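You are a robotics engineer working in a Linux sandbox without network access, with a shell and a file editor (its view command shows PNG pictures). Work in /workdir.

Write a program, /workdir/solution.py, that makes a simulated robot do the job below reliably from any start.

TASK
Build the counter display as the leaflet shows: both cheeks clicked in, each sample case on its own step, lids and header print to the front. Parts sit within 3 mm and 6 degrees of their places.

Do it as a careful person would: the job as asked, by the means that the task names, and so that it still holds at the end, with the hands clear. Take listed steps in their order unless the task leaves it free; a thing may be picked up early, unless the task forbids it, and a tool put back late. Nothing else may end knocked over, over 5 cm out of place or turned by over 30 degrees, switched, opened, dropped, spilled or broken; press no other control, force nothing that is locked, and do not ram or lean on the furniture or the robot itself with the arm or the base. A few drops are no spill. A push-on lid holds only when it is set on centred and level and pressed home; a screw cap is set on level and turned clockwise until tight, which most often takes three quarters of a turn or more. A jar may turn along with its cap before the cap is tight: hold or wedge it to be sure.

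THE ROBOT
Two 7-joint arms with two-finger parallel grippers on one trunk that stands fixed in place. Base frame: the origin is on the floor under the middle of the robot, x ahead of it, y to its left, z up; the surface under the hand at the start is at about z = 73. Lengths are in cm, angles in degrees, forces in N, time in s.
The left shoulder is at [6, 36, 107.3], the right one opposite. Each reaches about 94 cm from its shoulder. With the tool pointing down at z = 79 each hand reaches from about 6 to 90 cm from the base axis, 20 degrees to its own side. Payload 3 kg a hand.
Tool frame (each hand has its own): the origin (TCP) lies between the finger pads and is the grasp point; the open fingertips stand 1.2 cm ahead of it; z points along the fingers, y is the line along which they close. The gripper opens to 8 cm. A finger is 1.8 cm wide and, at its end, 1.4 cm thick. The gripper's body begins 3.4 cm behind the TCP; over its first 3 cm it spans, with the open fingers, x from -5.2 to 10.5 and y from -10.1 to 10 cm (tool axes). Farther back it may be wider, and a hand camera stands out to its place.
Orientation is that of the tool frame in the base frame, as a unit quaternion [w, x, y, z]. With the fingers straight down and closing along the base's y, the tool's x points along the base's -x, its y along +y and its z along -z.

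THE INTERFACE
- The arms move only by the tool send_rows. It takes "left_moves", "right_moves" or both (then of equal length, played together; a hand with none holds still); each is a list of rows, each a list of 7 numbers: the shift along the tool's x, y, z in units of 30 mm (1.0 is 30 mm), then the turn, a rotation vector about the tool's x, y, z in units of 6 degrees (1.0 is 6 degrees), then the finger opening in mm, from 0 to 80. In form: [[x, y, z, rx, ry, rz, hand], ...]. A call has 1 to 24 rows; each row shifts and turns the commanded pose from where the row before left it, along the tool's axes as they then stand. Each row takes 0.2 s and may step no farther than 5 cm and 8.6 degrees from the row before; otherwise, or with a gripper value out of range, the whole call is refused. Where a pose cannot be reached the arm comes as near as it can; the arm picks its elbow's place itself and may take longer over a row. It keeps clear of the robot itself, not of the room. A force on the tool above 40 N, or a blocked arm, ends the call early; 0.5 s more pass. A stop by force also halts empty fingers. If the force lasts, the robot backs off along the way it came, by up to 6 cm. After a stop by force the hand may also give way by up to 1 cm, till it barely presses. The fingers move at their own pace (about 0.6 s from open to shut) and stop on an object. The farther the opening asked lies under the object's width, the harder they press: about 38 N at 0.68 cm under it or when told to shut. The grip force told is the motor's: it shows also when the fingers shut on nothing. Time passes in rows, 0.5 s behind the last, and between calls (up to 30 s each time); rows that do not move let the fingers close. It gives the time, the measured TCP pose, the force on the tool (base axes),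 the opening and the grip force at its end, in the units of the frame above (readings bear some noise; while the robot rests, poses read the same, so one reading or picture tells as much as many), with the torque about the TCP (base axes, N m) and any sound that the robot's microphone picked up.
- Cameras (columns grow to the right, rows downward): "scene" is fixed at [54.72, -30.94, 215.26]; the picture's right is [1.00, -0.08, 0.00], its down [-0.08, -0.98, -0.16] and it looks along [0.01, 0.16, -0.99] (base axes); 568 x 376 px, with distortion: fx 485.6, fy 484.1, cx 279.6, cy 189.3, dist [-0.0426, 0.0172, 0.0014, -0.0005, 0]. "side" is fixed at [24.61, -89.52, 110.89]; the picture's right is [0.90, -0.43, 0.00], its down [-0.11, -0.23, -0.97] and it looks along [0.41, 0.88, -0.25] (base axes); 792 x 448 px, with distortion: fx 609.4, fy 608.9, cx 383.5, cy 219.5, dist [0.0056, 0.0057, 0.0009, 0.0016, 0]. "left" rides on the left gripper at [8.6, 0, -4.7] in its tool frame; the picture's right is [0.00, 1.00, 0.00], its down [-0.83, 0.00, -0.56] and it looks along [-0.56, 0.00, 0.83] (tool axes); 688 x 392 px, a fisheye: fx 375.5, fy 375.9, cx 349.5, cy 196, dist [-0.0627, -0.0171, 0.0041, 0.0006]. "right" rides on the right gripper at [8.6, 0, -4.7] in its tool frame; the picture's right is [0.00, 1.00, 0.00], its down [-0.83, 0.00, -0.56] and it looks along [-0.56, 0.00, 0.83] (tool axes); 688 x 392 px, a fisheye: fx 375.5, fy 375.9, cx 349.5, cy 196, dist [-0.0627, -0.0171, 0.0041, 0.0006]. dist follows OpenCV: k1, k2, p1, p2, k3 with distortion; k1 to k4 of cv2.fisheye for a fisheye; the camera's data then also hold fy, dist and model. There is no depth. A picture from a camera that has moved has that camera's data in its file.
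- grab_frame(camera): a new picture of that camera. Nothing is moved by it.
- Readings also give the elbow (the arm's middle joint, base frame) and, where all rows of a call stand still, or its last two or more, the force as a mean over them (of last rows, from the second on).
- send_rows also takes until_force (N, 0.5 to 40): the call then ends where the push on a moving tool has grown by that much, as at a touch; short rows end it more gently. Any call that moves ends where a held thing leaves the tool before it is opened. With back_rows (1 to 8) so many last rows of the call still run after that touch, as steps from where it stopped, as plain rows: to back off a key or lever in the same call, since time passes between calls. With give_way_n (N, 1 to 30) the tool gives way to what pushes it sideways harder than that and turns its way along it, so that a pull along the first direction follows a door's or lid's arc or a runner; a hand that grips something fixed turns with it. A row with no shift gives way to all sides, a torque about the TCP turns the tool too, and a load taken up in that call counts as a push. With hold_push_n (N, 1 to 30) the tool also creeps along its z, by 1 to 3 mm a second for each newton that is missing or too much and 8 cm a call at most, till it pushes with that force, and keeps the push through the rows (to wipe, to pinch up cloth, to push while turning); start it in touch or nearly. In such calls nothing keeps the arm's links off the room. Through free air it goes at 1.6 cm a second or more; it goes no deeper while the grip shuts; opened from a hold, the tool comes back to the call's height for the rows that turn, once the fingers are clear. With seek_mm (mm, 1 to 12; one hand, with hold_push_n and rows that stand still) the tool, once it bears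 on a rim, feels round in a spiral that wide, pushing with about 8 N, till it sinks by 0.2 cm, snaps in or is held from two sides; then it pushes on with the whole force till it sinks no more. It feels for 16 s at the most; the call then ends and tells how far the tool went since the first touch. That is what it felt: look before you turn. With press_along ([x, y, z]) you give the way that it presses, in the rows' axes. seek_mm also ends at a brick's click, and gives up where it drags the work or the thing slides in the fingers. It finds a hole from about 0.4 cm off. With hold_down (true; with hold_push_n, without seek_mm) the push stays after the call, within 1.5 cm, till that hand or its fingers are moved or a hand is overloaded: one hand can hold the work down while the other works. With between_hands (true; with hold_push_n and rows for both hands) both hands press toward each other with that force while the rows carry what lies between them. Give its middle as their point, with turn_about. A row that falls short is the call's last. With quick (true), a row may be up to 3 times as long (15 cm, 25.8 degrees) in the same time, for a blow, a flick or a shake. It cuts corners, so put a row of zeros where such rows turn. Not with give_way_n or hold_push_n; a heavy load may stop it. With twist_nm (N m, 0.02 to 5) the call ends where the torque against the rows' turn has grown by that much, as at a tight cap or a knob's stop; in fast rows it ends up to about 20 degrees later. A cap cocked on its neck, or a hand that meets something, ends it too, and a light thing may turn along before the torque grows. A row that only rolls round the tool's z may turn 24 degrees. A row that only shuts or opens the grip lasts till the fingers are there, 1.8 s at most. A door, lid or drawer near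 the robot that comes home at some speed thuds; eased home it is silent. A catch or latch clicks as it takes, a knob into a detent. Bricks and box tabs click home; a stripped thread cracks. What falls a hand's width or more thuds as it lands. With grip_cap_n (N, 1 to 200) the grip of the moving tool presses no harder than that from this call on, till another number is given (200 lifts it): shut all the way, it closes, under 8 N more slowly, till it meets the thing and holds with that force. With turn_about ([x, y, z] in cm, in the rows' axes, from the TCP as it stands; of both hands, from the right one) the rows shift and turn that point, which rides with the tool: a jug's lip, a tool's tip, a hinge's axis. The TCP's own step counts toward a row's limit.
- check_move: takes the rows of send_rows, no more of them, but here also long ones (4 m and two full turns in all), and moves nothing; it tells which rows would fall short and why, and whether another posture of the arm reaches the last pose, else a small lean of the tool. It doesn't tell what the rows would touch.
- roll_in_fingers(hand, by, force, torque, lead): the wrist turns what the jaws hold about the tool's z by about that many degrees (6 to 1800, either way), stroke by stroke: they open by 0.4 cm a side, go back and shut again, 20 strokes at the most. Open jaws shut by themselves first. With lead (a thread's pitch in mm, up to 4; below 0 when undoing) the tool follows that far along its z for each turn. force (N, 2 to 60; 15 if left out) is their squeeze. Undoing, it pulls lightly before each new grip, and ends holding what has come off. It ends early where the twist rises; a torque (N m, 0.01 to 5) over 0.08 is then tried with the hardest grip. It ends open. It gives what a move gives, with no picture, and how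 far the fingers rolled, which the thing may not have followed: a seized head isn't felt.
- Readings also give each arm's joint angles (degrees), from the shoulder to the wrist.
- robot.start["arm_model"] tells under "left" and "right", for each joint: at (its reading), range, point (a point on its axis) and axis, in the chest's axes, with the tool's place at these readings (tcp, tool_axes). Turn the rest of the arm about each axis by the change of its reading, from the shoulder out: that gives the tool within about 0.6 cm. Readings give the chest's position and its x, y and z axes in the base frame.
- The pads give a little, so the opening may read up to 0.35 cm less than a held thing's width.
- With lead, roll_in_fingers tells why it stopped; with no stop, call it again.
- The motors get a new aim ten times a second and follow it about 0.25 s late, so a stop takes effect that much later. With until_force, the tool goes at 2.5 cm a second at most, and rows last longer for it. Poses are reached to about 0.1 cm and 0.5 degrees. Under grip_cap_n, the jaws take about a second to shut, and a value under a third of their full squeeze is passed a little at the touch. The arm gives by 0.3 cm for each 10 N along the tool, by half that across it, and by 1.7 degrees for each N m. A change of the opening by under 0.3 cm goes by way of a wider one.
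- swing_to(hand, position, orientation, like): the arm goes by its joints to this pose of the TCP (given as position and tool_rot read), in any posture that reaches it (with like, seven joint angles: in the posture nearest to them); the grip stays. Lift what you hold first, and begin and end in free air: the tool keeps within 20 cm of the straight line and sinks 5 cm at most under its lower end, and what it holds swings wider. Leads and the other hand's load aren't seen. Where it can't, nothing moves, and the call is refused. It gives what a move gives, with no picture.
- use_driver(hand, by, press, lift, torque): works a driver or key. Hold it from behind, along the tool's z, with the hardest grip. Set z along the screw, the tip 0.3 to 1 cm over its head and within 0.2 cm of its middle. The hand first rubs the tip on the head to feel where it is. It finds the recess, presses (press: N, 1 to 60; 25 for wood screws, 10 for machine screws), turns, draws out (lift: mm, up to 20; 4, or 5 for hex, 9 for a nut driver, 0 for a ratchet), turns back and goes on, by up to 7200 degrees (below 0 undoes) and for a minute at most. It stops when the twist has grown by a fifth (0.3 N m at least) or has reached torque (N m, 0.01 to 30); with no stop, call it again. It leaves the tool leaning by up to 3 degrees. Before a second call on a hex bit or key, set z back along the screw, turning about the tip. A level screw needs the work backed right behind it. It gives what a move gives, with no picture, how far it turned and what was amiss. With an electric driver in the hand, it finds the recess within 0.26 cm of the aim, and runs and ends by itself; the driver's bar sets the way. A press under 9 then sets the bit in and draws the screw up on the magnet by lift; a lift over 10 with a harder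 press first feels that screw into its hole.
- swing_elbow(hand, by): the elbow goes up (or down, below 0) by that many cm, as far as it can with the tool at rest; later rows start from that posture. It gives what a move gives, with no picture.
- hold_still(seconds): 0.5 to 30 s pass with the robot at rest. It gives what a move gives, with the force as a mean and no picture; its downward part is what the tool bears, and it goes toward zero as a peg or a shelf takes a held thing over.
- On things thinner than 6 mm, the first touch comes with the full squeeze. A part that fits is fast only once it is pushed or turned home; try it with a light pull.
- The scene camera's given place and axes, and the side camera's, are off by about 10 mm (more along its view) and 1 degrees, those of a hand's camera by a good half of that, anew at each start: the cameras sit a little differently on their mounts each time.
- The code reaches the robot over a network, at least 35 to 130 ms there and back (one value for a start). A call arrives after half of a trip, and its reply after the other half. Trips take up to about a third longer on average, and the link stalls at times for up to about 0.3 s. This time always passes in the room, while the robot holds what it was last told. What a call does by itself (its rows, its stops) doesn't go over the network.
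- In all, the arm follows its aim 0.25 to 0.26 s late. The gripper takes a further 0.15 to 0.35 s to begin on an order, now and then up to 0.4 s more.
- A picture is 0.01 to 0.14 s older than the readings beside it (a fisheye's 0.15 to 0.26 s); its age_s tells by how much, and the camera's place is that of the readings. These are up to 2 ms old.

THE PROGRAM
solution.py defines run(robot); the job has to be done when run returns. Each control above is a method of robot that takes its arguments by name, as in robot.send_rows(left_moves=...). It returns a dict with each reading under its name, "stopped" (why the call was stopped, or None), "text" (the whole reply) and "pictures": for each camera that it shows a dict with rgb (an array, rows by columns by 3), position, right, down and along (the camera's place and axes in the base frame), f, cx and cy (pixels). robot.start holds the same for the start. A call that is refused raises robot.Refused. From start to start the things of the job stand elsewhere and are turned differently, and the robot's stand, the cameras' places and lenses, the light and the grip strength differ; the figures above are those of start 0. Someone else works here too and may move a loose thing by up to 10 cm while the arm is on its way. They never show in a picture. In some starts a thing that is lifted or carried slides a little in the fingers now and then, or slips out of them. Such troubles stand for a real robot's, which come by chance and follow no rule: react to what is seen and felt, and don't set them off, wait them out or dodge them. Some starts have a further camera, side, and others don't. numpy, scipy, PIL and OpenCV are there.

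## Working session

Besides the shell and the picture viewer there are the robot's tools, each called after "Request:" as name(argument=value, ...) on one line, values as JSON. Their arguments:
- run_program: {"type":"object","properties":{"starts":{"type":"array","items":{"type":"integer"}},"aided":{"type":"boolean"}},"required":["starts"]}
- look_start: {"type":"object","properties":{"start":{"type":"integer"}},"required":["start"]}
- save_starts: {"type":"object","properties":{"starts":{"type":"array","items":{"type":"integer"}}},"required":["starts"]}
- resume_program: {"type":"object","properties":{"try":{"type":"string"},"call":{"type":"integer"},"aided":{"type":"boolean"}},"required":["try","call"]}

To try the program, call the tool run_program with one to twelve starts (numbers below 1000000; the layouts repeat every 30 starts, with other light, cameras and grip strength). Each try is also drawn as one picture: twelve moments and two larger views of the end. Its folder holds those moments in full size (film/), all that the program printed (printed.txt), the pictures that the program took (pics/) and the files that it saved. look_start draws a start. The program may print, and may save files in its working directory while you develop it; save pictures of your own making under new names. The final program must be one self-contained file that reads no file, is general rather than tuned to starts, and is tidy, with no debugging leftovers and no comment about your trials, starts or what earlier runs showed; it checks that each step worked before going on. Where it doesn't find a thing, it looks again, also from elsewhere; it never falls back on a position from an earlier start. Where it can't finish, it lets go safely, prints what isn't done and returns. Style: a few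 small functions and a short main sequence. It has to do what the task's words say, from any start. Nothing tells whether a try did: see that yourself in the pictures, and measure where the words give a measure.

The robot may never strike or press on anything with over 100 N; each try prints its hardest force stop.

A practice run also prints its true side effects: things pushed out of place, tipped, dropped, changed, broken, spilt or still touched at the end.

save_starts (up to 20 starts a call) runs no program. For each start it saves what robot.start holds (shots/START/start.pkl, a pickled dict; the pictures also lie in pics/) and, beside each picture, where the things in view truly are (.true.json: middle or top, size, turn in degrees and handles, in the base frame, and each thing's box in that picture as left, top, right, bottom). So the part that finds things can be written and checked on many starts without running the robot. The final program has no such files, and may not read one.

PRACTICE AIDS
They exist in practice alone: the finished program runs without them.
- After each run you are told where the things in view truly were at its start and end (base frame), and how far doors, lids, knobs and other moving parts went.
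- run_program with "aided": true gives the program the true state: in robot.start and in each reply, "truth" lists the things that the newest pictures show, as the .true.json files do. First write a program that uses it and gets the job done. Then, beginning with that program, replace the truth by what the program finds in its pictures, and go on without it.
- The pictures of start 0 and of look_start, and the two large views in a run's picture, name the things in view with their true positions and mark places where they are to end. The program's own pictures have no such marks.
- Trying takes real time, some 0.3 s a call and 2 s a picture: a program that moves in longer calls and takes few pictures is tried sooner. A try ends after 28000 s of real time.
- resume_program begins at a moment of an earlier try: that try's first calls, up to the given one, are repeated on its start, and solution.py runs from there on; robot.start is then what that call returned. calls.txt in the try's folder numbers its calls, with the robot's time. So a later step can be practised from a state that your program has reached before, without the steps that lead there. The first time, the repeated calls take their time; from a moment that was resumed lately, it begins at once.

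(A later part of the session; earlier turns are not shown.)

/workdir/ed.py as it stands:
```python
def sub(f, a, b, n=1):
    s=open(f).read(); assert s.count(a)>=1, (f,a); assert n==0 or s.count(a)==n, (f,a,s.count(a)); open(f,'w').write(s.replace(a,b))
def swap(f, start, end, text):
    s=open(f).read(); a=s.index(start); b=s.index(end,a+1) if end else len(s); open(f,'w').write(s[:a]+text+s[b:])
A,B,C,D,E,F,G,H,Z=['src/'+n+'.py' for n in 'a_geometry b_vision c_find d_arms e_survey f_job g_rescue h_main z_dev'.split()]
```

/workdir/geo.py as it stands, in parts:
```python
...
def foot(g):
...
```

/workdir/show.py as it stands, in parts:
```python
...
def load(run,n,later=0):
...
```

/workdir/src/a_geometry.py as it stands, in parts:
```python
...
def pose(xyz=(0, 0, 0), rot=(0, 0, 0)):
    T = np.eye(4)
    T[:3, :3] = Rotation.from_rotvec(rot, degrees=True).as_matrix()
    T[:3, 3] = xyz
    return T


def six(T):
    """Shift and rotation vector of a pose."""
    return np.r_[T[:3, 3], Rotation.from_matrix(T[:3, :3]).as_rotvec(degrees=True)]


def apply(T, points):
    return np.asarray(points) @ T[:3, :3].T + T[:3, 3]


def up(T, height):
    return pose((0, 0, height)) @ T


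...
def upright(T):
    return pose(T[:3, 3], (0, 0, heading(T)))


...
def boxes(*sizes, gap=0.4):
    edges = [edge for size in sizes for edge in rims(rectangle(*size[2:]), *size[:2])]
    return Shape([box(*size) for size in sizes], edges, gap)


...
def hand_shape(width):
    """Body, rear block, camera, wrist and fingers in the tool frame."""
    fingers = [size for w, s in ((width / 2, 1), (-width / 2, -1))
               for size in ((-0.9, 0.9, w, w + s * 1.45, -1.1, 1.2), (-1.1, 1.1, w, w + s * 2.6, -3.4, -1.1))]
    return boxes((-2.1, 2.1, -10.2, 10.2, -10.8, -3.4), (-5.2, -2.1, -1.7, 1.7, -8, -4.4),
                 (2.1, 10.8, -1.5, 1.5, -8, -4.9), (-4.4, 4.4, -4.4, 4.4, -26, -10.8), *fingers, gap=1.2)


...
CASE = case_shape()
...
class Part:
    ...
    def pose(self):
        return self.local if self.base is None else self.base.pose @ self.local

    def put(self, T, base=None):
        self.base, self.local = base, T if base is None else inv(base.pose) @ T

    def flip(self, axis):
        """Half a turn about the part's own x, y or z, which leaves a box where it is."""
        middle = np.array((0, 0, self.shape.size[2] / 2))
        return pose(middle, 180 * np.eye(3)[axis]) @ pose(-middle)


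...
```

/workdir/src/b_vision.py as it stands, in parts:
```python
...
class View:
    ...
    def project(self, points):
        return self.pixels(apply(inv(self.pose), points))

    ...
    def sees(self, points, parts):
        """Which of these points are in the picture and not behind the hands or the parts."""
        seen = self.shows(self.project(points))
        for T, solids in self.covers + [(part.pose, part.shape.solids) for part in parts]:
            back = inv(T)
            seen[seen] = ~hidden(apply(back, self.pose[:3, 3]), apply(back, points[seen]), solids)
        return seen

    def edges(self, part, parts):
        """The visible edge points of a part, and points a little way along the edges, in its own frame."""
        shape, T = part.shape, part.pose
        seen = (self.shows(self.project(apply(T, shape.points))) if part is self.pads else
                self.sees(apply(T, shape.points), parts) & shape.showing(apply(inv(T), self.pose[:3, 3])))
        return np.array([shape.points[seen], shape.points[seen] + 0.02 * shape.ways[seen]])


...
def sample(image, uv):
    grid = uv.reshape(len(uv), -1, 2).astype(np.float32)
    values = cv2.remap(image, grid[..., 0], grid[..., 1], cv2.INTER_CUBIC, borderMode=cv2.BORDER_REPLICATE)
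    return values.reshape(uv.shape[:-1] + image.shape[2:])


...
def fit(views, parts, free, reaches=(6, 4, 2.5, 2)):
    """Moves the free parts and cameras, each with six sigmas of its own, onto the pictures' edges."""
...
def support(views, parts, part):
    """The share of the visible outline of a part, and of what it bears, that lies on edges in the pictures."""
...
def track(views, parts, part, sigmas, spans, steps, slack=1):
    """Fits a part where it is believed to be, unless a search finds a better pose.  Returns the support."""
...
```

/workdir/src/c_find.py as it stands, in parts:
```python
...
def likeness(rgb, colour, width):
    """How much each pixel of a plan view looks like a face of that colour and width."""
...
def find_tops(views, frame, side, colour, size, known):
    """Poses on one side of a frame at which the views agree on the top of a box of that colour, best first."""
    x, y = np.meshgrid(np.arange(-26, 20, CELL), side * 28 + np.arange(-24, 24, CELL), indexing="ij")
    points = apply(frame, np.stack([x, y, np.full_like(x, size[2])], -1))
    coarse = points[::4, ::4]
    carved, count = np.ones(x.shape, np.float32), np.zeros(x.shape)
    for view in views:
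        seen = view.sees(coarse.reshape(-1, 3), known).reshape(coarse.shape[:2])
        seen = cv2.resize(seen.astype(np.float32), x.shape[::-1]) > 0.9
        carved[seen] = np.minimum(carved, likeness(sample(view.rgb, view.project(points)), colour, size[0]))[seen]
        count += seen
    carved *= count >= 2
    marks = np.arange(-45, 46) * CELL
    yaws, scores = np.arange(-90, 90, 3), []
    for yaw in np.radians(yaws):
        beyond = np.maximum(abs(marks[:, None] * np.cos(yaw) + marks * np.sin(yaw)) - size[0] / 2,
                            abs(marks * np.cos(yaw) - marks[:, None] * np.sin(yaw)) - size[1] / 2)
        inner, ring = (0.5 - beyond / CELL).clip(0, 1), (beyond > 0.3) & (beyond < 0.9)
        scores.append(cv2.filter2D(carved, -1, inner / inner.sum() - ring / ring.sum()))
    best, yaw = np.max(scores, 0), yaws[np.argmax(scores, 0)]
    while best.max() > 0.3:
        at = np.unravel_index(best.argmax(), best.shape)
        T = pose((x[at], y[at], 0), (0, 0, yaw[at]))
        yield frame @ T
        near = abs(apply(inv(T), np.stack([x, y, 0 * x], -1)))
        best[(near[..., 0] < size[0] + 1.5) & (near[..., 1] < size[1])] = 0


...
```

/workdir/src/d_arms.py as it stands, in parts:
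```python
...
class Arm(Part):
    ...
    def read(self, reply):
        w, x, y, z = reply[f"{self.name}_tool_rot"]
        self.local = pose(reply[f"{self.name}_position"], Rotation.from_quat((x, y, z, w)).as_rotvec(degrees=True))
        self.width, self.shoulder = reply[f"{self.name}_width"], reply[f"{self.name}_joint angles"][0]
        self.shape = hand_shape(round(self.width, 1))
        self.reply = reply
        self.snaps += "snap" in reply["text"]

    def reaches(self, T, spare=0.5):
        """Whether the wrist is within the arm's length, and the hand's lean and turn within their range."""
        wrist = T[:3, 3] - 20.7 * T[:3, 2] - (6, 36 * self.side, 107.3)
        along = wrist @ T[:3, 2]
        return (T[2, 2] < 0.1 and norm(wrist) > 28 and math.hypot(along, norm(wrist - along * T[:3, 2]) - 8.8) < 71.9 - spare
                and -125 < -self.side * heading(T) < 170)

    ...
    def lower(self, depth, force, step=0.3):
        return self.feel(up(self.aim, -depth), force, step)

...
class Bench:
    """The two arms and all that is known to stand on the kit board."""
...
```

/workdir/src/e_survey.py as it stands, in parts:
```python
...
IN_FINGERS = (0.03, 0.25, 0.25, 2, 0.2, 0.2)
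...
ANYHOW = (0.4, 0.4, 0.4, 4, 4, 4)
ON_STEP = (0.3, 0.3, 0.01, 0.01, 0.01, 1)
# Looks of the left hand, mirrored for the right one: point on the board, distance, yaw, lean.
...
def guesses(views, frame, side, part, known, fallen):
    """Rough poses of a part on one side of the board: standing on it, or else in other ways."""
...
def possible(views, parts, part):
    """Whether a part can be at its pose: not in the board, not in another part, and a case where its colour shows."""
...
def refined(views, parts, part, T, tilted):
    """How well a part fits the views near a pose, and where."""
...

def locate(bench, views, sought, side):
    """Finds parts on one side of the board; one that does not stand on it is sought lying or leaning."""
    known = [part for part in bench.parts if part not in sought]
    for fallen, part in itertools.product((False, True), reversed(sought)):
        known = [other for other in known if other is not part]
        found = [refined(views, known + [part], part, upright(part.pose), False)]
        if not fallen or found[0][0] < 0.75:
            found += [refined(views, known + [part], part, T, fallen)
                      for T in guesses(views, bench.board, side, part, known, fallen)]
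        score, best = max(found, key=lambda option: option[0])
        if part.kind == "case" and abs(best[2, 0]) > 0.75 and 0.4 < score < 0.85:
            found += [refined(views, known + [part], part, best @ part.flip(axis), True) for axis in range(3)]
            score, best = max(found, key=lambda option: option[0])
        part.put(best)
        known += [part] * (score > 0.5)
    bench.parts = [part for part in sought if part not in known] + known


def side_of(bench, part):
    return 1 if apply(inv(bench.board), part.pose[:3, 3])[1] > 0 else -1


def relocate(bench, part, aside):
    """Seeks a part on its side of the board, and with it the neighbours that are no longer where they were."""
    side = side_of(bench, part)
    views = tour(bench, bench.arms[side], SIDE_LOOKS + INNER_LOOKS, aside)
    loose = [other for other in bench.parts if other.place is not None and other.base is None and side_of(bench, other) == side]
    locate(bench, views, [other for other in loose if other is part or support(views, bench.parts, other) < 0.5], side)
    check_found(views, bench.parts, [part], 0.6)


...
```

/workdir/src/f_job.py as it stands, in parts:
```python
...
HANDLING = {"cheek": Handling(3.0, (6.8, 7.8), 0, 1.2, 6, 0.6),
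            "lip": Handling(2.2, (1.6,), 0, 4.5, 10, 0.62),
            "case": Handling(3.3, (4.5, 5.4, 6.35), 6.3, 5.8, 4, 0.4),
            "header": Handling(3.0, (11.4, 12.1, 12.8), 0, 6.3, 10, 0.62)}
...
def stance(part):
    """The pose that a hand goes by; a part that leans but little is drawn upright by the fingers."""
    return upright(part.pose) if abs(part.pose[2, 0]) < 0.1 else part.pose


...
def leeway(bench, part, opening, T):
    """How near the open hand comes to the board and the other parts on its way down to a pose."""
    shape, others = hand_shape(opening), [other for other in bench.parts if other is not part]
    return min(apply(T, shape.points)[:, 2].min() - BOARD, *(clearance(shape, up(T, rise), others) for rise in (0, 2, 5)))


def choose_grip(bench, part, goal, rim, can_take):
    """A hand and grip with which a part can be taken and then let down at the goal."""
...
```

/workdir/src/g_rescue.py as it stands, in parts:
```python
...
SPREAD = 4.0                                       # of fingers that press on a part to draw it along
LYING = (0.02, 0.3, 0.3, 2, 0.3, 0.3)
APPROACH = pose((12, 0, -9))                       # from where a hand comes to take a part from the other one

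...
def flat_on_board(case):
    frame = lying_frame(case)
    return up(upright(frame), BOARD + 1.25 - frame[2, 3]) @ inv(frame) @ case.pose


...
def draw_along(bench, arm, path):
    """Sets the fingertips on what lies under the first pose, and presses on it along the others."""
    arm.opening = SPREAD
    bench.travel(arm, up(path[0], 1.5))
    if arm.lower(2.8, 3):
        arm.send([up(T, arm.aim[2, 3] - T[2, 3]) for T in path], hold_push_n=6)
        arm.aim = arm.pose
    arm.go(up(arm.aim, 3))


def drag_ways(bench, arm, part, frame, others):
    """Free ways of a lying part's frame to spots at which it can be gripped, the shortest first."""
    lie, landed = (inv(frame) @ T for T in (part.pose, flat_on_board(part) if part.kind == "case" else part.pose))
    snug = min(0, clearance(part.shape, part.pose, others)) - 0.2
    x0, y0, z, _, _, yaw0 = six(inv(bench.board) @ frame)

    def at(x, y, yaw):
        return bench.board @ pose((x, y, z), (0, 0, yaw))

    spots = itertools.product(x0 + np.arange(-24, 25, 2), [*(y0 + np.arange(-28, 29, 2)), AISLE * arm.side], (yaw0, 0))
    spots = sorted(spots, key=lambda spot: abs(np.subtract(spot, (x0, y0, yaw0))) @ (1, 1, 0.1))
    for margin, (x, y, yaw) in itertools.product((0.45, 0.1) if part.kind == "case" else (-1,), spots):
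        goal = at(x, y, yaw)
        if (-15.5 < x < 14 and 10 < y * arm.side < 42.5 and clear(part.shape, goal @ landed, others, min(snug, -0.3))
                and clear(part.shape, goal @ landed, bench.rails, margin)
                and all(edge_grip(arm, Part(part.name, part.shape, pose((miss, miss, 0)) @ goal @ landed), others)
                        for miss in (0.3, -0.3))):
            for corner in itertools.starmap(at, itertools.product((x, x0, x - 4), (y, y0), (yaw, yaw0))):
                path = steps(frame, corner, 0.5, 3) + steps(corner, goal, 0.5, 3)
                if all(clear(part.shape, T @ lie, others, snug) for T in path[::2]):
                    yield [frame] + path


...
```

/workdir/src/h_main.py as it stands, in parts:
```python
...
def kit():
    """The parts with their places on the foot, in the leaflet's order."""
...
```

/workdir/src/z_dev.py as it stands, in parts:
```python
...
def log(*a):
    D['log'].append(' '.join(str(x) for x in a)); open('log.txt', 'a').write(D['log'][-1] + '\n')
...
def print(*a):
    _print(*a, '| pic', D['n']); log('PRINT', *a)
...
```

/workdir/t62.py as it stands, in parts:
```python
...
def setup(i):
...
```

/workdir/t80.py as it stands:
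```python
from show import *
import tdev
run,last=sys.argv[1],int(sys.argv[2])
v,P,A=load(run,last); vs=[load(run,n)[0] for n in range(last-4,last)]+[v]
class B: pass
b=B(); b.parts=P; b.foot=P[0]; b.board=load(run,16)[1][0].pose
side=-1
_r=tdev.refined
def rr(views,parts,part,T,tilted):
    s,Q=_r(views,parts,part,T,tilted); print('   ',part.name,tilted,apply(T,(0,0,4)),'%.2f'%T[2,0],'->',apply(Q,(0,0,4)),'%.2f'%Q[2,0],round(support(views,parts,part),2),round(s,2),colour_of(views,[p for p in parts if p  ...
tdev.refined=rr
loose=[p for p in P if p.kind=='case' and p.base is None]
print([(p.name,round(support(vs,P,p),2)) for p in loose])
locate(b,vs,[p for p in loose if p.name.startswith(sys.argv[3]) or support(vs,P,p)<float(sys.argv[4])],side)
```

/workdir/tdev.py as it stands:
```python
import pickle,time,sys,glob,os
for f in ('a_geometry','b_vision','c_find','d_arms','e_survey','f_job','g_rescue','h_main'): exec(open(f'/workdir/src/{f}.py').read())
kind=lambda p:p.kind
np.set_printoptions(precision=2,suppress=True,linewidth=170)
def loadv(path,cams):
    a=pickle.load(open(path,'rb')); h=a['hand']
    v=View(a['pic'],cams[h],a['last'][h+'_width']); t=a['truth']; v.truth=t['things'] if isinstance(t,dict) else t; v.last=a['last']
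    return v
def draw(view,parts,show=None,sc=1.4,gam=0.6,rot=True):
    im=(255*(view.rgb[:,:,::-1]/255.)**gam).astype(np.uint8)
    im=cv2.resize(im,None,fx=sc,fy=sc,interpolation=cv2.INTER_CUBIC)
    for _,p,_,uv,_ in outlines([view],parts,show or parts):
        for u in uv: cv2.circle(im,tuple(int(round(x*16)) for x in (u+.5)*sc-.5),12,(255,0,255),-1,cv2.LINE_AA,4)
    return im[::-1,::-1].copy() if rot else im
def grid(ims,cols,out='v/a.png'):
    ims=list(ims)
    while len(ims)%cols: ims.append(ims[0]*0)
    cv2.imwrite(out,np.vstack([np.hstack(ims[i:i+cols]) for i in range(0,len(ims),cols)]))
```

```bash
cd /workdir && export OMP_NUM_THREADS=1; cat > t81.py <<'E'
from show import *
import re
for f in sorted(glob.glob('runs/02[2-9]*/log.txt')+glob.glob('runs/03*/log.txt')):
    n=0; run=f.split('/')[1]
    for l in open(f):
        if l.startswith('pic '): n=int(l.split()[1])
        m=re.match(r'TRACK \S*gauge (\w+ case) moved',l)
        if m and os.path.exists(f'runs/{run}/p{n:03d}.pkl'):
            v,P,A=load(run,n-1); w=load(run,n)[0]; p=[p for p in P if p.name==m.group(1)][0]; L=p.local; out=[]
            for vs,sg in (([v],IN_FINGERS),([v,w],IN_FINGERS),([v,w],ANYHOW)):
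                p.local=L; s=track(vs,P,p,sg,(0,1.5,3.6,9,0,0),(1,.1,.1,1.5,1,1))
                t=[t for t in v.truth if m.group(1).split()[0]+' sample' in t['name']]
                out.append(f"{apply(p.pose,(0,0,4))-t[0]['centre'] if t else six(inv(P[0].pose)@p.pose)[[0,1,3,4,5]]} {s:.2f}")
            print(run,n,*out)
E
python t81.py; cat /tmp/before.txt
```

```text
022_start32 64 [0.04 0.07 0.04] 0.82 [0.02 0.08 0.05] 0.83 [0.03 0.06 0.04] 0.81
022_start32 76 [-0.01 -0.03 -0.08] 0.80 [-0.03 -0.04 -0.05] 0.75 [-0.04  0.02 -0.08] 0.79
022_start32 78 [-0.03 -0.03 -0.01] 0.78 [-0.04  0.02  0.01] 0.84 [-0.05  0.02  0.  ] 0.83
022_start33 79 [-0.01 -0.04 -0.05] 0.79 [-0.01 -0.05 -0.08] 0.79 [ 0.01 -0.11 -0.08] 0.83
022_start44 83 [ 0.05  0.   -0.07] 0.72 [ 0.04 -0.01 -0.07] 0.80 [ 0.03  0.02 -0.07] 0.80
022_start48 63 [-0.03 -0.    0.05] 0.81 [-0.04  0.21 -0.02] 0.53 [-0.04  0.11 -0.01] 0.62
022_start48 80 [ 0.02 -0.09 -0.04] 0.81 [ 0.01 -0.1  -0.11] 0.68 [ 0.01 -0.1  -0.11] 0.67
022_start48 87 [ 0.03 -0.1  -0.04] 0.82 [ 0.03 -0.14 -0.09] 0.66 [ 0.1  -0.17 -0.14] 0.64
022_start48 89 [-0.01 -0.07 -0.08] 0.81 [-0.03 -0.1  -0.16] 0.65 [ 0.03 -0.12 -0.2 ] 0.65
022_start48 91 [ 0.01 -0.    0.01] 0.82 [-0.01 -0.01  0.02] 0.63 [-0.12  0.1   0.07] 0.68
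022_start50 98 [0.02 0.   0.02] 0.81 [-0.    0.01  0.05] 0.88 [-0.07  0.09  0.07] 0.79
023_start66 69 [0.01 0.01 0.03] 0.83 [0.02 0.06 0.03] 0.83 [-0.01  0.05  0.03] 0.82
023_start69 71 [-0.07 -0.02 -0.  ] 0.80 [-0.04 -0.04 -0.01] 0.88 [-0.04 -0.04 -0.01] 0.88
023_start69 78 [-0.01 -0.1  -0.07] 0.81 [-0.03 -0.04 -0.04] 0.84 [-0.04 -0.05 -0.04] 0.84
023_start72 85 [ 0.02  0.01 -0.02] 0.81 [ 0.02  0.   -0.03] 0.86 [ 0.03 -0.01 -0.03] 0.88
023_start72 87 [ 0.01  0.03 -0.02] 0.82 [ 0.01  0.03 -0.02] 0.85 [ 0.02  0.02 -0.03] 0.87
023_start77 59 [ 0.    0.02 -0.06] 0.75 [-0.    0.01 -0.09] 0.79 [ 0.01  0.   -0.11] 0.81
023_start80 66 [ 0.02  0.01 -0.02] 0.82 [ 0.    0.01 -0.01] 0.82 [ 0.    0.   -0.02] 0.87
023_start80 83 [-0.06  0.    0.01] 0.83 [-0.06 -0.02  0.01] 0.85 [-0.03 -0.03 -0.01] 0.86
023_start84 69 [-0.   -0.02 -0.03] 0.82 [-0.    0.01 -0.02] 0.81 [-0.06  0.04 -0.  ] 0.89
023_start84 83 [ 0.04  0.04 -0.03] 0.81 [ 0.03  0.06 -0.03] 0.86 [ 0.    0.07 -0.02] 0.86
023_start86 74 [ 0.06 -0.06  0.  ] 0.83 [ 0.05  0.03 -0.05] 0.85 [ 0.02  0.03 -0.04] 0.87
023_start86 81 [ 0.01 -0.01 -0.07] 0.79 [ 0.    0.08 -0.07] 0.75 [-0.09  0.09 -0.03] 0.86
023_start87 64 [-0.01 -0.06  0.06] 0.82 [-0.    0.05  0.  ] 0.78 [-0.08  0.03  0.03] 0.81
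023_start87 66 [-0.01 -0.08  0.01] 0.79 [ 0.    0.01 -0.05] 0.81 [-0.07  0.01 -0.03] 0.82
024_start119 78 [-0.02 -0.04 -0.01] 0.80 [-0.04  0.01 -0.07] 0.83 [-0.05  0.01 -0.05] 0.80
025_start105 85 [ 0.01 -0.05  0.01] 0.81 [-0.   -0.03  0.04] 0.70 [-0.05 -0.01  0.03] 0.80
025_start116 77 [-0.01 -0.    0.2 ] 0.77 [-0.    0.   -0.06] 0.78 [-0.01  0.01 -0.05] 0.78
025_start116 98 [ 0.06 -0.01 -0.13] 0.83 [ 0.04 -0.05 -0.17] 0.76 [ 0.07 -0.04 -0.16] 0.77
025_start117 89 [ 0.05  0.02 -0.03] 0.78 [ 0.05  0.   -0.02] 0.72 [-0.    0.06 -0.02] 0.82
025_start97 65 [-0.02  0.05  0.4 ] 0.79 [-0.04  0.03 -0.02] 0.79 [-0.04  0.04 -0.02] 0.80
025_start97 67 [0.05 0.04 0.48] 0.78 [ 0.04  0.01 -0.03] 0.77 [ 0.07  0.   -0.07] 0.77
025_start97 74 [ 0.05  0.08 -0.09] 0.79 [ 0.02  0.06 -0.05] 0.72 [ 0.05  0.05 -0.06] 0.69
025_start97 93 [ 0.   -0.01 -0.07] 0.81 [-0.02 -0.   -0.01] 0.66 [-0.06  0.02 -0.01] 0.80
026_start120 151 [ 0.05  0.06 -0.03] 0.84 [ 0.05  0.05 -0.05] 0.89 [ 0.06  0.05 -0.05] 0.90
026_start121 193 [-0.04  0.05 -0.02] 0.66 [-0.07  0.02  0.  ] 0.81 [-0.06  0.02 -0.  ] 0.79
026_start121 200 [-0.08 -0.05  0.06] 0.82 [-0.08 -0.05  0.06] 0.82 [-0.07 -0.06  0.05] 0.82
026_start121 202 [ 0.01 -0.04  0.  ] 0.82 [-0.02 -0.02  0.03] 0.84 [-0.03 -0.01  0.03] 0.84
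026_start121 204 [-0.07  0.05 -0.02] 0.82 [-0.07  0.03  0.  ] 0.82 [-0.05  0.02 -0.01] 0.85
026_start121 208 [-0.01  0.04  0.05] 0.81 [0.01 0.02 0.03] 0.76 [0.03 0.01 0.03] 0.83
026_start121 210 [-0.09 -0.03 -0.04] 0.82 [-0.07 -0.05 -0.01] 0.77 [-0.07 -0.05 -0.01] 0.77
026_start121 212 [-0.03 -0.03  0.03] 0.77 [-0.02 -0.07  0.04] 0.81 [ 0.02 -0.08  0.03] 0.82
026_start121 224 [ 0.01 -0.01  0.03] 0.83 [ 0.02 -0.02  0.05] 0.81 [ 0.01 -0.02  0.05] 0.82
026_start121 226 [ 0.02 -0.    0.05] 0.77 [ 0.01 -0.    0.05] 0.78 [0.   0.   0.05] 0.79
026_start121 228 [ 0.01 -0.04 -0.05] 0.83 [-0.01 -0.06 -0.04] 0.79 [ 0.   -0.06 -0.04] 0.80
026_start121 233 [ 0.04 -0.07 -0.04] 0.77 [ 0.04 -0.09 -0.02] 0.80 [ 0.06 -0.09 -0.03] 0.81
026_start121 235 [-0.04  0.    0.01] 0.77 [-0.04 -0.02  0.02] 0.76 [-0.02 -0.03  0.01] 0.82
026_start121 237 [-0.04  0.02  0.03] 0.82 [-0.04 -0.05  0.02] 0.84 [ 0.01 -0.06  0.  ] 0.83
026_start121 241 [-0.06  0.04  0.01] 0.82 [-0.05  0.    0.03] 0.81 [-0.04 -0.    0.02] 0.83
026_start121 243 [-0.05 -0.01  0.  ] 0.82 [-0.05 -0.03  0.03] 0.83 [-0.03 -0.04  0.01] 0.81
026_start121 245 [0.   0.01 0.02] 0.81 [-0.   -0.03  0.05] 0.83 [ 0.02 -0.03  0.04] 0.82
026_start121 257 [-0.02  0.03 -0.07] 0.82 [-0.01  0.01 -0.05] 0.73 [-0.   -0.01 -0.05] 0.76
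026_start121 259 [-0.02  0.08  0.01] 0.82 [-0.02  0.02  0.05] 0.76 [ 0.04 -0.01  0.02] 0.79
026_start121 261 [-0.03  0.09 -0.05] 0.83 [-0.02 -0.01 -0.04] 0.76 [ 0.05 -0.03 -0.05] 0.79
026_start121 266 [ 0.04  0.03 -0.02] 0.82 [ 0.02 -0.    0.  ] 0.80 [ 0.08 -0.03 -0.03] 0.84
026_start121 291 [62.88 36.63 96.36] 0.77 [62.86 36.61 96.41] 0.81 [62.88 36.6  96.4 ] 0.79
026_start121 293 [62.95 36.67 96.22] 0.78 [62.93 36.66 96.24] 0.51 [62.96 36.64 96.22] 0.70
026_start121 295 [62.98 36.59 96.16] 0.73 [62.99 36.55 96.19] 0.76 [63.   36.55 96.18] 0.75
026_start121 299 [62.88 36.55 96.15] 0.80 [62.87 36.52 96.14] 0.85 [62.92 36.51 96.12] 0.82
026_start122 234 [-0.04  0.02  0.  ] 0.75 [-0.03 -0.01 -0.02] 0.77 [ 0.   -0.03 -0.03] 0.78
026_start123 171 [-0.03 -0.02 -0.02] 0.80 [-0.05  0.03 -0.03] 0.76 [-0.04 -0.01 -0.05] 0.74
026_start123 178 [-0.05 -0.01 -0.06] 0.81 [-0.05 -0.09 -0.04] 0.74 [-0.02 -0.07 -0.03] 0.82
026_start123 182 [ 0.12 -0.09 -0.06] 0.82 [ 0.12  0.04 -0.01] 0.55 [0.01 0.   0.01] 0.71
026_start125 103 [ 0.03 -0.05  0.02] 0.71 [0.02 0.03 0.01] 0.80 [-0.04  0.04  0.03] 0.81
027_start128 125 [ 0.04 -0.03 -0.05] 0.85 [ 0.03 -0.03 -0.05] 0.87 [ 0.05 -0.02 -0.05] 0.87
027_start128 127 [ 0.01 -0.07 -0.09] 0.87 [-0.01 -0.09 -0.09] 0.83 [-0.01 -0.08 -0.09] 0.86
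029_start1000 86 [ 8.09 -0.1  -0.08 -0.16 -0.23] 0.82 [ 8.08 -0.05 -0.14 -0.18 -0.22] 0.83 [ 8.02 -0.03  0.09 -0.05  0.33] 0.84
029_start1000 88 [ 8.02  0.03  0.18 -0.08 -0.11] 0.79 [ 8.02  0.09  0.08 -0.06 -0.09] 0.85 [7.94 0.11 0.33 0.11 0.68] 0.86
029_start1004 69 [-3.98 -0.04 -0.92 -0.24  0.18] 0.82 [-3.98 -0.1  -1.66 -0.2   0.18] 0.79 [-4.07 -0.04 -1.32  0.45  0.35] 0.86
029_start1004 71 [-3.91 -0.04 -0.39 -0.32  0.25] 0.84 [-3.9  -0.05 -0.65 -0.27  0.27] 0.84 [-3.98  0.   -0.32  0.23  0.47] 0.86
029_start1004 90 [ 7.95  0.04  0.04 -0.08  0.06] 0.83 [ 7.94 -0.01 -0.28 -0.01  0.04] 0.87 [ 7.92  0.   -0.24  0.12  0.1 ] 0.89
029_start1004 92 [ 8.02 -0.02  0.02 -0.08  0.02] 0.83 [ 8.   -0.05 -0.16 -0.08 -0.08] 0.89 [ 8.   -0.06 -0.2   0.05 -0.24] 0.90
029_start1013 107 [ 8.03  0.    0.94 -0.21 -0.06] 0.75 [ 8.03 -0.08 -0.54 -0.22 -0.06] 0.58 [7.9  0.01 0.12 0.7  0.12] 0.73
029_start1013 109 [ 8.07 -0.04 -1.13 -0.48  0.41] 0.76 [ 8.06 -0.06 -1.45 -0.5   0.37] 0.70 [ 8.01 -0.03 -1.54 -0.41  0.54] 0.75
029_start1013 111 [ 7.96  0.08 -0.22 -0.13 -0.05] 0.78 [ 7.94  0.11 -0.05 -0.14 -0.11] 0.74 [7.87 0.14 0.14 0.12 0.27] 0.76
029_start1021 79 [ 3.95 -0.05 -0.03 -0.01  0.27] 0.82 [3.96 0.01 0.17 0.07 0.32] 0.81 [3.91 0.02 0.29 0.28 0.61] 0.82
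029_start1024 76 [ 0.03  0.06 -0.3  -0.09  0.06] 0.73 [ 0.05  0.04 -0.05  0.05  0.1 ] 0.81 [ 0.07  0.03 -0.09  0.04 -0.09] 0.86
029_start1029 62 [-8.01 -0.05  0.1  -0.   -0.15] 0.74 [-7.99 -0.08 -0.21  0.1  -0.08] 0.84 [-7.89 -0.11 -0.3  -0.72 -0.02] 0.86
029_start1029 81 [ 4.   -0.06  0.24 -0.08  0.16] 0.77 [ 3.99  0.02  0.22 -0.11  0.18] 0.80 [ 3.93  0.05  0.46 -0.18  0.9 ] 0.81
030_start1031 86 [ 7.96  0.01  0.39 -0.08  0.13] 0.83 [ 7.96 -0.01  0.05 -0.01  0.12] 0.86 [ 7.93 -0.    0.11  0.17  0.24] 0.85
030_start1031 88 [ 8.07  0.    0.17 -0.41  0.03] 0.82 [ 8.06  0.01 -0.18 -0.38 -0.01] 0.87 [ 8.02  0.02 -0.09 -0.17  0.14] 0.88
030_start1031 90 [ 8.13 -0.1   0.02 -0.33  0.26] 0.83 [ 8.12 -0.1   0.36 -0.37  0.21] 0.75 [ 8.1  -0.09 -0.07 -0.23  0.21] 0.66
030_start1033 95 [ 8.04 -0.   -0.18 -0.65  0.02] 0.75 [ 8.05 -0.06 -0.53 -0.49  0.02] 0.77 [ 8.01 -0.01 -0.14  0.02 -0.05] 0.86
030_start1035 79 [ 3.98 -0.02  0.24  0.16 -0.09] 0.81 [ 3.97  0.01 -0.08  0.24 -0.11] 0.81 [ 3.92  0.01 -0.01  0.51  0.11] 0.83
030_start1036 82 [ 7.88 -0.04  0.02  0.24  0.27] 0.77 [ 7.87 -0.06 -0.43  0.21  0.26] 0.82 [ 7.85 -0.05 -0.43  0.19  0.57] 0.81
030_start1046 76 [ 0.08 -0.09 -0.31  0.07 -0.16] 0.78 [ 0.08 -0.13 -0.39  0.15 -0.2 ] 0.82 [ 0.02 -0.1  -0.27  0.66 -0.23] 0.86
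030_start1046 90 [ 8.02 -0.15  0.17 -0.09 -0.26] 0.81 [ 8.   -0.16 -0.34 -0.16 -0.29] 0.81 [ 7.93 -0.13 -0.26  0.12  0.09] 0.81
030_start1050 79 [ 4.04  0.03 -0.03  0.32 -0.02] 0.80 [ 4.05 -0.02 -0.37  0.3   0.02] 0.79 [ 4.05 -0.03 -0.41  0.22  0.02] 0.79
030_start1050 81 [ 4.06  0.05  0.14 -0.09  0.  ] 0.79 [ 4.06  0.03  0.04 -0.06 -0.01] 0.83 [ 4.05  0.03  0.03 -0.   -0.06] 0.81
031_start1068 67 [-3.97  0.09  0.05  0.09  0.01] 0.76 [-3.97  0.02 -0.48  0.13 -0.05] 0.75 [-4.06  0.1   0.14  0.81  0.19] 0.80
031_start1068 79 [ 3.96  0.09  0.01  0.17 -0.11] 0.79 [ 3.96  0.04  0.12  0.2  -0.13] 0.73 [ 4.01  0.04  0.18  0.17 -0.63] 0.78
031_start1072 107 [ 0.    0.05  0.56 -0.09 -0.25] 0.77 [ 0.01 -0.02  1.59 -0.06 -0.2 ] 0.61 [-0.09 -0.03  1.62  0.43  0.3 ] 0.63
031_start1072 123 [ 8.05  0.07  0.43 -0.16  0.02] 0.81 [ 8.03  0.09 -0.46 -0.15 -0.03] 0.69 [ 7.92  0.11 -0.31  0.28  0.8 ] 0.77
031_start1075 197 [ 4.02 -1.04 -1.21  0.    0.03] 0.69 [ 4.02 -1.05 -1.22 -0.    0.03] 0.61 [ 4.   -0.98 -1.16  1.05  1.04] 0.70
031_start1075 199 [ 3.96 -0.11 -0.86 -0.12  0.24] 0.79 [ 3.96 -0.11 -0.76 -0.13  0.26] 0.70 [ 3.92 -0.12 -1.29 -0.28  0.65] 0.73
031_start1075 201 [ 4.01 -0.06 -0.3   0.09  0.36] 0.77 [ 4.01 -0.06 -0.26  0.08  0.37] 0.68 [ 3.85 -0.14 -0.56  1.14 -0.2 ] 0.68
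031_start1075 205 [ 4.07  0.27 -0.18  0.09  0.02] 0.86 [ 4.05  0.26 -0.16  0.04  0.13] 0.87 [ 4.08  0.29 -0.08  0.19  0.62] 0.88
031_start1077 76 [-0.12  0.15 -0.24 -0.01  0.21] 0.80 [-0.1   0.18 -0.25  0.09  0.31] 0.84 [-0.12  0.19 -0.2   0.17  0.43] 0.86
031_start1079 70 [-8.01  0.07 -0.07  0.08 -0.15] 0.68 [-8.02  0.08 -0.17  0.04 -0.15] 0.77 [-8.03  0.08 -0.16  0.04 -0.06] 0.77
0 020_start7 *green case sup 0.93 err 0.07 tilt 0/0 cpu 2
1 020_start7 *green case sup 0.90 err 0.08 tilt 0/0 cpu 2
2 021_start25 *header sup 0.71 err 0.26 tilt 1/3; white lip sup 0.89 err 0.12 tilt 82/95 cpu 28
3 021_start25 *white lip sup 0.87 err 14.52 tilt 23/93 BAD; white lip sup 0.79 err 0.01 tilt 0/0 cpu 16
4 021_start25 *white lip sup 0.80 err 9.79 tilt 24/92 BAD; white lip sup 0.76 err 12.83 tilt 37/92 BAD; white lip sup 0.94 err 0.15 tilt 94/90 cpu 39
5 021_start25 green case sup 0.94 err 0.04 tilt 0/0; yellow case sup 0.83 err 0.14 tilt 0/0; red case sup 0.94 err 0.12 tilt 0/0; *black case sup 0.75 err 0.08 tilt 24/24 cpu 14
6 021_start25 *green case sup 0.94 err 0.14 tilt 0/0; red case sup 0.95 err 0.27 tilt 89/90 cpu 13
```

```bash
cd /workdir && export OMP_NUM_THREADS=1; python - <<'E'
from ed import *
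sub(A,'''    """Body, rear block, camera, wrist and fingers in the tool frame."""''','''    """Body, rear block, camera, wrist, the wrist's bulge and the fingers in the tool frame."""''')
sub(A,'''    return boxes((-2.1, 2.1, -10.2, 10.2, -10.8, -3.4), (-5.2, -2.1, -1.7, 1.7, -8, -4.4),
                 (2.1, 10.8, -1.5, 1.5, -8, -4.9), (-4.4, 4.4, -4.4, 4.4, -26, -10.8), *fingers, gap=1.2)''',
'''    return boxes((-2.1, 2.1, -10.2, 10.2, -10.8, -3.4), (-5.2, -2.1, -1.7, 1.7, -8, -4.4), (2.1, 10.8, -1.5, 1.5, -8, -4.9),
                 (-4.4, 4.4, -4.4, 4.4, -26, -10.8), (-3.6, 0, 4.4, 7, -14, -10.8), *fingers, gap=1.2)''')
sub(C,'''    carved, count = np.ones(x.shape, np.float32), np.zeros(x.shape)
    for view in views:
        seen = view.sees(coarse.reshape(-1, 3), known).reshape(coarse.shape[:2])
        seen = cv2.resize(seen.astype(np.float32), x.shape[::-1]) > 0.9
        carved[seen] = np.minimum(carved, likeness(sample(view.rgb, view.project(points)), colour, size[0]))[seen]
        count += seen
    carved *= count >= 2
''','''    layers = np.ma.zeros((len(views), *x.shape))
    for i, view in enumerate(views):
        seen = view.sees(coarse.reshape(-1, 3), known).reshape(coarse.shape[:2])
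        layers[i] = np.ma.masked_where(cv2.resize(seen.astype(np.float32), x.shape[::-1]) <= 0.9,
                                       likeness(sample(view.rgb, view.project(points)), colour, size[0]))
    glossy = size[0] == CASE.size[2]               # a case's broad face mirrors the lamps in some of the views
    carved = ((layers.mean(0) if glossy else layers.min(0)).filled(0) * (layers.count(0) >= 2)).astype(np.float32)
''')
sub(E,'''    known = [part for part in bench.parts if part not in sought]
    for fallen, part''','''    known, believed = [part for part in bench.parts if part not in sought], {part: part.pose for part in sought}
    for fallen, part''')
sub(E,'''                      for T in guesses(views, bench.board, side, part, known, fallen)]
        score, best = max(found, key=lambda option: option[0])
        if part.kind == "case" and abs(best[2, 0]) > 0.75 and 0.4 < score < 0.85:
            found += [refined(views, known + [part], part, best @ part.flip(axis), True) for axis in range(3)]
            score, best = max(found, key=lambda option: option[0])
        part.put(best)
''','''                      for T in guesses(views, bench.board, side, part, known, fallen) + [believed[part]] * fallen]
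        score, best = max(found, key=lambda option: option[0])
        if part.kind == "case" and abs(best[2, 0]) > 0.75 and score > 0.4:
            score, best = max(ways_to_lie(views, known + [part], part, best), key=lambda option: option[0])
        part.put(best)
''')
sub(E,'''def locate(''','''def ways_to_lie(views, parts, case, T):
    """Scores and poses of a case that lies near a pose, either way up; flat on the board is the likeliest."""
    for turned in [T] + [T @ case.flip(axis) for axis in range(3)]:
        yield refined(views, parts, case, turned, True)
        case.put(flat_on_board(case))
        fit(views, parts, {case: LYING}, (4, 3, 2))
        yield (support(views, parts, case) + 0.05) * possible(views, parts, case), case.pose


def locate(''')
sub(E,"ON_STEP = ","LYING = (0.02, 0.3, 0.3, 2, 0.3, 0.3)\nON_STEP = ")
sub(G,"LYING = (0.02, 0.3, 0.3, 2, 0.3, 0.3)\n","")
sub(E,'''    locate(bench, views, [other for other in loose if other is part or support(views, bench.parts, other) < 0.5], side)
''','''    least = 0.7 if part.kind == "case" else 0.5
    locate(bench, views, [other for other in loose if other is part or support(views, bench.parts, other) < least], side)
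''')
sub(G,'''    for margin, (x, y, yaw) in itertools.product((0.45, 0.1) if part.kind == "case" else (-1,), spots):''',
'''    limits = ((0.45, 38), (0.1, 41.5)) if part.kind == "case" else ((-1, 42.5),)         # from the rails, and outward
    for (margin, outermost), (x, y, yaw) in itertools.product(limits, spots):''')
sub(G,"10 < y * arm.side < 42.5","10 < y * arm.side < outermost")
sub(G,"if arm.lower(2.8, 3):","if arm.lower(3.6, 3):")
E
for n in 73 87 100 106 120 157 162; do python t80.py 031_start1075 $n red 0.7 > /tmp/o.txt; echo $n; grep -E "red|green" /tmp/o.txt | grep "True" | awk '{print $(NF-1), $0}' | sort -k2,2 -k1,1nr | awk '!s[$2]++' ; done; tail -n +8 /tmp/before.txt
```

```text
73
0.9     green case True [ 60.6  -27.71  76.63] 1.00 -> [ 60.67 -28.03  75.12] 1.00 0.9 0.9 green
0.94     red case True [ 68.68 -18.4   76.1 ] -0.99 -> [ 68.66 -18.45  76.4 ] -0.99 0.94 0.94 red
87
0.94     red case True [ 68.69 -36.37  75.94] 1.00 -> [ 69.03 -33.45  75.03] 1.00 0.94 0.94 red
100
0.91     green case True [ 59.94 -28.44  75.08] 1.00 -> [ 59.96 -28.46  75.08] 1.00 0.91 0.91 green
0.94     red case True [ 68.81 -33.1   76.2 ] 1.00 -> [ 68.75 -33.23  75.54] 1.00 0.94 0.94 red
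106
0.89     red case True [ 68.4  -33.1   75.43] 1.00 -> [ 68.96 -33.44  75.06] 1.00 0.89 0.89 red
120
0.94     red case True [ 68.71 -37.23  75.49] -1.00 -> [ 68.7  -37.24  75.79] -1.00 0.94 0.94 red
157
0.92     green case True [ 59.91 -28.64  75.05] -1.00 -> [ 59.58 -28.64  75.4 ] -1.00 0.92 0.92 green
0.93     red case True [ 67.45 -40.27  76.27] -0.98 -> [ 67.26 -40.22  75.77] -0.99 0.93 0.93 red
162
7 021_start25 *green case sup 0.32 err 3.83 tilt 0/90 BAD; black case sup 0.91 err 0.07 tilt 69/69; blue case sup 0.37 err 85.66 tilt 0/90 BAD; yellow case sup 0.92 err 0.13 tilt 92/90 cpu 46
8 021_start4 *header sup 0.86 err 0.16 tilt 4/3; white lip sup 0.97 err 0.24 tilt 87/90 cpu 26
9 021_start4 *white lip sup 0.84 err 0.21 tilt 64/66 cpu 14
10 021_start4 *blue case sup 0.95 err 0.04 tilt 0/0; green case sup 0.83 err 0.07 tilt 0/0; yellow case sup 0.89 err 0.11 tilt 0/0 cpu 5
11 021_start4 *green case sup 0.94 err 0.07 tilt 0/0 cpu 2
12 021_start4 *blue case sup 0.91 err 0.07 tilt 0/0 cpu 2
13 022_start50 *green case sup 0.94 err 0.05 tilt 0/0 cpu 2
14 022_start53 *header sup 0.79 err 0.29 tilt 3/3 cpu 13
15 023_start74 *blue case sup 0.23 err 83.22 tilt 0/90 BAD; yellow case sup 0.84 err 0.28 tilt 93/90 cpu 40
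16 023_start89 *header sup 0.81 err 0.07 tilt 2/2; white lip sup 0.96 err 0.18 tilt 71/109 cpu 28
17 023_start89 *white lip sup 0.94 err 0.23 tilt 92/84 cpu 11
18 025_start100 blue case sup 0.31 err 81.46 tilt 0/90 BAD; *yellow case sup 0.88 err 0.24 tilt 91/90 cpu 28
19 025_start101 header sup 0.85 err 0.09 tilt 2/3; *white lip sup 0.91 err 0.12 tilt 6/6 cpu 29
20 025_start101 *white lip sup 0.97 err 0.16 tilt 87/90 cpu 11
21 025_start115 *white lip sup 0.82 err 0.00 tilt 0/0 cpu 1
22 025_start116 header sup 0.82 err 0.22 tilt 0/0; *white lip sup 0.85 err 0.08 tilt 0/0 cpu 3
23 025_start117 header sup 0.78 err 0.07 tilt 2/2; *white lip sup 0.83 err 0.05 tilt 1/0 cpu 19
```

```bash
cd /workdir && export OMP_NUM_THREADS=1; python - <<'E'
from ed import *
sub(E,"max(ways_to_lie(views, known + [part], part, best), key","max([*found, *ways_to_lie(views, known + [part], part, best)], key")
s=open('t80.py').read().replace("tdev.refined=rr","").replace("print([(p.name","t0=time.process_time();0 and print([(p.name")
s+="print(last,[(p.name[:3],apply(p.pose,(0,0,4)),p.pose[2,0].round(3).item(),round(support(vs,P,p),2)) for p in loose if p.name[0] in 'rgy'],round(time.process_time()-t0))\n"
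open('t80b.py','w').write(s)
E
cat > t82.py <<'E'
from show import *
import re
class Rb: start=pickle.load(open('shots/0/start.pkl','rb'))
K=kit()
for f in sorted(glob.glob('runs/030*/log.txt')+glob.glob('runs/031*/log.txt')+glob.glob('runs/029*/log.txt')):
    run=f.split('/')[1]; L=open(f).read().split('\n'); out=[]
    for i,l in enumerate(L):
        if not l.startswith('GRIP'): continue
        nx=[x for x in L[i:] if x.startswith('pic ')][:1]
        if not nx or not nx[0].split()[3].endswith('pick'): continue
        n=int(nx[0].split()[1]); v,P,A=load(run,n); b=Bench(Rb); b.parts=P; b.foot=P[0]; b.board=load(run,16)[1][0].pose
        name=re.match(r'GRIP (.*) (left|right) \[',l).group(1); h=A[nx[0].split()[2]].pose
        p=min([p for p in P if p.name==name and p.base is None],key=lambda p:norm((p.pose-h)[:2,3]))
        p.place=([q for q in K[0]+K[2]+[K[3]] if q.name==name] or [K[1][sum(q.kind=='lip' and q.base is not None for q in P)]])[0].place
        goal,rim=b.foot.pose@p.place,HANDLING[p.kind].rim
        if 'make_room' in nx[0]:
            y=apply(inv(b.board),p.pose[:3,3])[1]; goal,rim=pose(b.board[:3,1]*({"header":19.6,"lip":30.6}[p.kind]-y))@upright(p.pose),0
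        def can(arm,grip,level,least):
            T=stance(p)@grip; return arm.reaches(T) and arm.reaches(up(T,level-T[2,3])) and leeway(b,p,HANDLING[p.kind].gap,T)>least
        try: arm,g=choose_grip(b,p,goal,rim,can); new=(arm.name,abs(round(g[1,3],2)),round(math.degrees(math.acos(min(1,-g[2,2])))))
        except Trouble: new=None
        m=re.match(r'GRIP .* (left|right) \[(.*?)\] .* lean (\d+)',l); old=(m.group(1),abs(float(m.group(2).split()[1])),int(m.group(3)))
        if new!=old: out.append(f"{n} {name}{'*'*('make' in nx[0])} {old[0][0]}{old[1]}/{old[2]}->{new and f'{new[0][0]}{new[1]}/{new[2]}'}")
    print(run,'; '.join(out),flush=True)
E
(python t82.py > /tmp/g.txt 2>&1; python t62.py 5 6 7 15 18 >> /tmp/g.txt 2>&1) & for n in 73 87 100 106 120 157; do python t80b.py 031_start1075 $n red 0.7 | sed 's/array//g'; done; wait; cat /tmp/g.txt
```

```text
73 [('gre', ([ 60.38, -28.02,  75.44]), 1.0, 0.89), ('yel', ([ 54.23, -27.26,  78.18]), 0.0, 0.95), ('red', ([ 68.66, -18.45,  76.4 ]), -0.993, 0.94)] 53
87 [('gre', ([ 59.97, -27.88,  78.19]), -0.0, 0.8), ('yel', ([ 54.12, -27.29,  78.18]), 0.0, 0.95), ('red', ([ 68.88, -33.49,  75.44]), -1.0, 0.94)] 30
100 [('yel', ([ 54.12, -27.27,  78.18]), 0.0, 0.95), ('red', ([ 68.77, -33.23,  75.46]), 1.0, 0.94), ('gre', ([ 59.84, -28.47,  75.45]), -1.0, 0.92)] 59
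106 [('gre', ([ 59.45, -28.14,  78.2 ]), -0.0, 0.85), ('yel', ([ 54.11, -27.28,  78.18]), 0.0, 0.95), ('red', ([ 68.78, -33.28,  75.44]), 1.0, 0.92)] 31
120 [('gre', ([ 59.3 , -28.17,  78.2 ]), -0.0, 0.8), ('red', ([ 68.51, -37.27,  75.45]), 1.0, 0.95), ('yel', ([ 54.12, -27.28,  78.18]), 0.0, 0.76)] 25
157 [('gre', ([ 59.58, -28.66,  75.44]), -1.0, 0.92), ('red', ([ 67.39, -40.32,  75.46]), -1.0, 0.96), ('yel', ([ 54.06, -27.33,  78.17]), 0.0, 0.95)] 42
029_start1000 31 white lip* l1.25/5->l1.25/10
029_start1001 31 white lip* l1.25/5->l1.25/10
029_start1004 31 white lip* l1.25/5->l1.25/10
029_start1005 33 white lip* l1.25/5->l1.25/10
029_start1010 29 header* l0.0/5->l0.0/10; 31 white lip* l1.25/5->l1.25/10
029_start1013 45 white lip* l1.25/5->l1.25/10
029_start1016 33 white lip* l1.25/0->l1.25/10; 41 white lip* l1.25/0->l1.25/10
029_start1018 31 white lip* l1.25/5->l1.25/10
029_start1021 33 white lip* l1.25/5->l1.25/10
029_start1024 33 white lip* l1.25/5->l1.25/10
029_start1027 29 header* l0.0/5->l0.0/10; 31 white lip* l1.25/5->l1.25/10
029_start1029 31 white lip* l1.25/5->l1.25/10
030_start1031 31 white lip* l1.25/0->l1.25/10
030_start1032 61 white lip* l1.25/0->l2.5/0
030_start1033 31 white lip* l1.25/0->l1.25/10
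030_start1035 31 white lip* l1.25/0->l0.0/15
030_start1036 31 white lip* l1.25/0->l1.25/10
030_start1037 31 white lip* l1.25/0->l2.5/0
030_start1041 31 white lip* l1.25/0->l1.25/5
030_start1046 31 white lip* l1.25/0->l1.25/10
030_start1048 31 white lip* l1.25/0->l1.25/10
030_start1050 31 white lip* l1.25/0->l0.0/15
030_start1056 31 white lip* l1.25/0->l2.5/0
030_start1057 33 white lip* l1.25/0->l2.5/0
031_start1068 31 white lip* l1.25/0->l0.0/15
031_start1069 33 white lip* l1.25/0->l0.0/15
031_start1072 33 white lip* l1.25/0->l1.25/10
031_start1074 31 white lip* l1.25/0->l2.5/0
031_start1075 31 white lip* l1.25/0->l0.0/15
031_start1077 31 white lip* l1.25/0->l2.5/0
031_start1079 31 white lip* l1.25/0->l1.25/10; 39 white lip* l0.0/5->l0.0/10
031_start1082 37 white lip* l1.25/0->l0.0/15
031_start1083 33 white lip* l1.25/0->l2.5/0
031_start1085 33 white lip* l1.25/0->l2.5/0; 41 white lip* l0.0/5->l0.0/10
5 021_start25 green case sup 0.94 err 0.04 tilt 0/0; yellow case sup 0.83 err 0.14 tilt 0/0; red case sup 0.94 err 0.12 tilt 0/0; *black case sup 0.75 err 0.08 tilt 24/24 cpu 26
6 021_start25 *green case sup 0.94 err 0.14 tilt 0/0; red case sup 0.51 err 2.90 tilt 0/90 BAD cpu 22
7 021_start25 *green case sup 0.96 err 0.09 tilt 90/90; black case sup 0.90 err 0.05 tilt 69/69; blue case sup 0.37 err 85.66 tilt 0/90 BAD; yellow case sup 0.96 err 0.08 tilt 90/90 cpu 104
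15 023_start74 *blue case sup 0.23 err 83.22 tilt 0/90 BAD; yellow case sup 0.81 err 0.20 tilt 90/90 cpu 41
18 025_start100 blue case sup 0.31 err 81.46 tilt 0/90 BAD; *yellow case sup 0.87 err 0.24 tilt 90/90 cpu 32
```

```bash
cd /workdir && export OMP_NUM_THREADS=1; cat > t83.py <<'E'
from t62 import *
import tdev
v,P,A=load('031_start1075',106); vs=[load('031_start1075',n)[0] for n in range(102,106)]+[v]
g=[p for p in P if p.name=='green case'][0]
print([(round(support([x],P,g),2),x.edges(g,P).shape[1]) for x in vs],six(g.pose))
ims=[draw(x,P,[g],sc=.9) for x in vs[:3]]
_r=tdev.refined
def rr(views,parts,part,T,tilted):
    s,Q=_r(views,parts,part,T,tilted); print('   ',part.name,tilted,apply(T,(0,0,4)),'%.2f'%T[2,0],'->',apply(Q,(0,0,4)),'%.2f'%Q[2,0],round(support(views,parts,part),2),round(s,2)); return s,Q
tdev.refined=rr
b,views,part,err=setup(6); side=-1
loose=[o for o in b.parts if o.place is not None and o.base is None and side_of(b,o)==side]
locate(b,views,[o for o in loose if o is part or support(views,b.parts,o)<0.5],side)
ims+=[draw(x,b.parts,loose,sc=.9) for x in views[:3]]
grid(ims,3)
E
python t83.py
```

```text
[(0.85, 77), (0.58, 82), (0.49, 74), (0.85, 75), (0.9, 46)] [ 59.45 -28.14  74.2   -0.     0.     8.39]
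    red case False [ 72.57 -27.75  78.2 ] -0.00 -> [ 70.74 -26.75  78.2 ] 0.00 0.36 0.36
    green case False [ 66.61 -27.32  78.21] -0.00 -> [ 65.49 -27.38  78.19] 0.00 0.91 0.91
    green case False [ 65.45 -27.42  78.2 ] 0.00 -> [ 65.49 -27.39  78.18] 0.00 0.93 0.93
    red case False [ 70.74 -26.75  78.2 ] 0.00 -> [ 70.5  -27.04  78.2 ] -0.00 0.51 0.51
    red case True [ 70.5  -27.04  78.2 ] -0.00 -> [ 67.63 -27.8   78.2 ] 0.53 0.53 0.0
    red case True [ 71.65 -27.01  75.43] 1.00 -> [ 71.41 -26.98  75.69] 0.99 0.82 0.0
    red case True [ 71.25 -27.01  76.63] 1.00 -> [ 71.67 -27.07  75.38] 0.99 0.81 0.0
    red case True [ 68.05 -27.41  76.2 ] 1.00 -> [ 68.88 -27.16  75.48] 1.00 0.65 0.0
    red case True [ 70.47 -27.37  75.4 ] 1.00 -> [ 70.23 -26.66  76.36] 0.78 0.43 0.0
    red case True [ 70.45 -29.81  75.4 ] 1.00 -> [ 70.57 -29.19  74.57] 0.97 0.77 0.0
    red case True [ 72.17 -26.8   75.4 ] 1.00 -> [ 73.04 -26.14  77.52] 0.77 0.52 0.0
    red case True [ 72.57 -27.75  78.2 ] -0.00 -> [ 71.13 -27.05  77.11] -0.57 0.52 0.0
    green case False [ 65.49 -27.39  78.18] -0.00 -> [ 65.49 -27.38  78.17] 0.00 0.94 0.94
```

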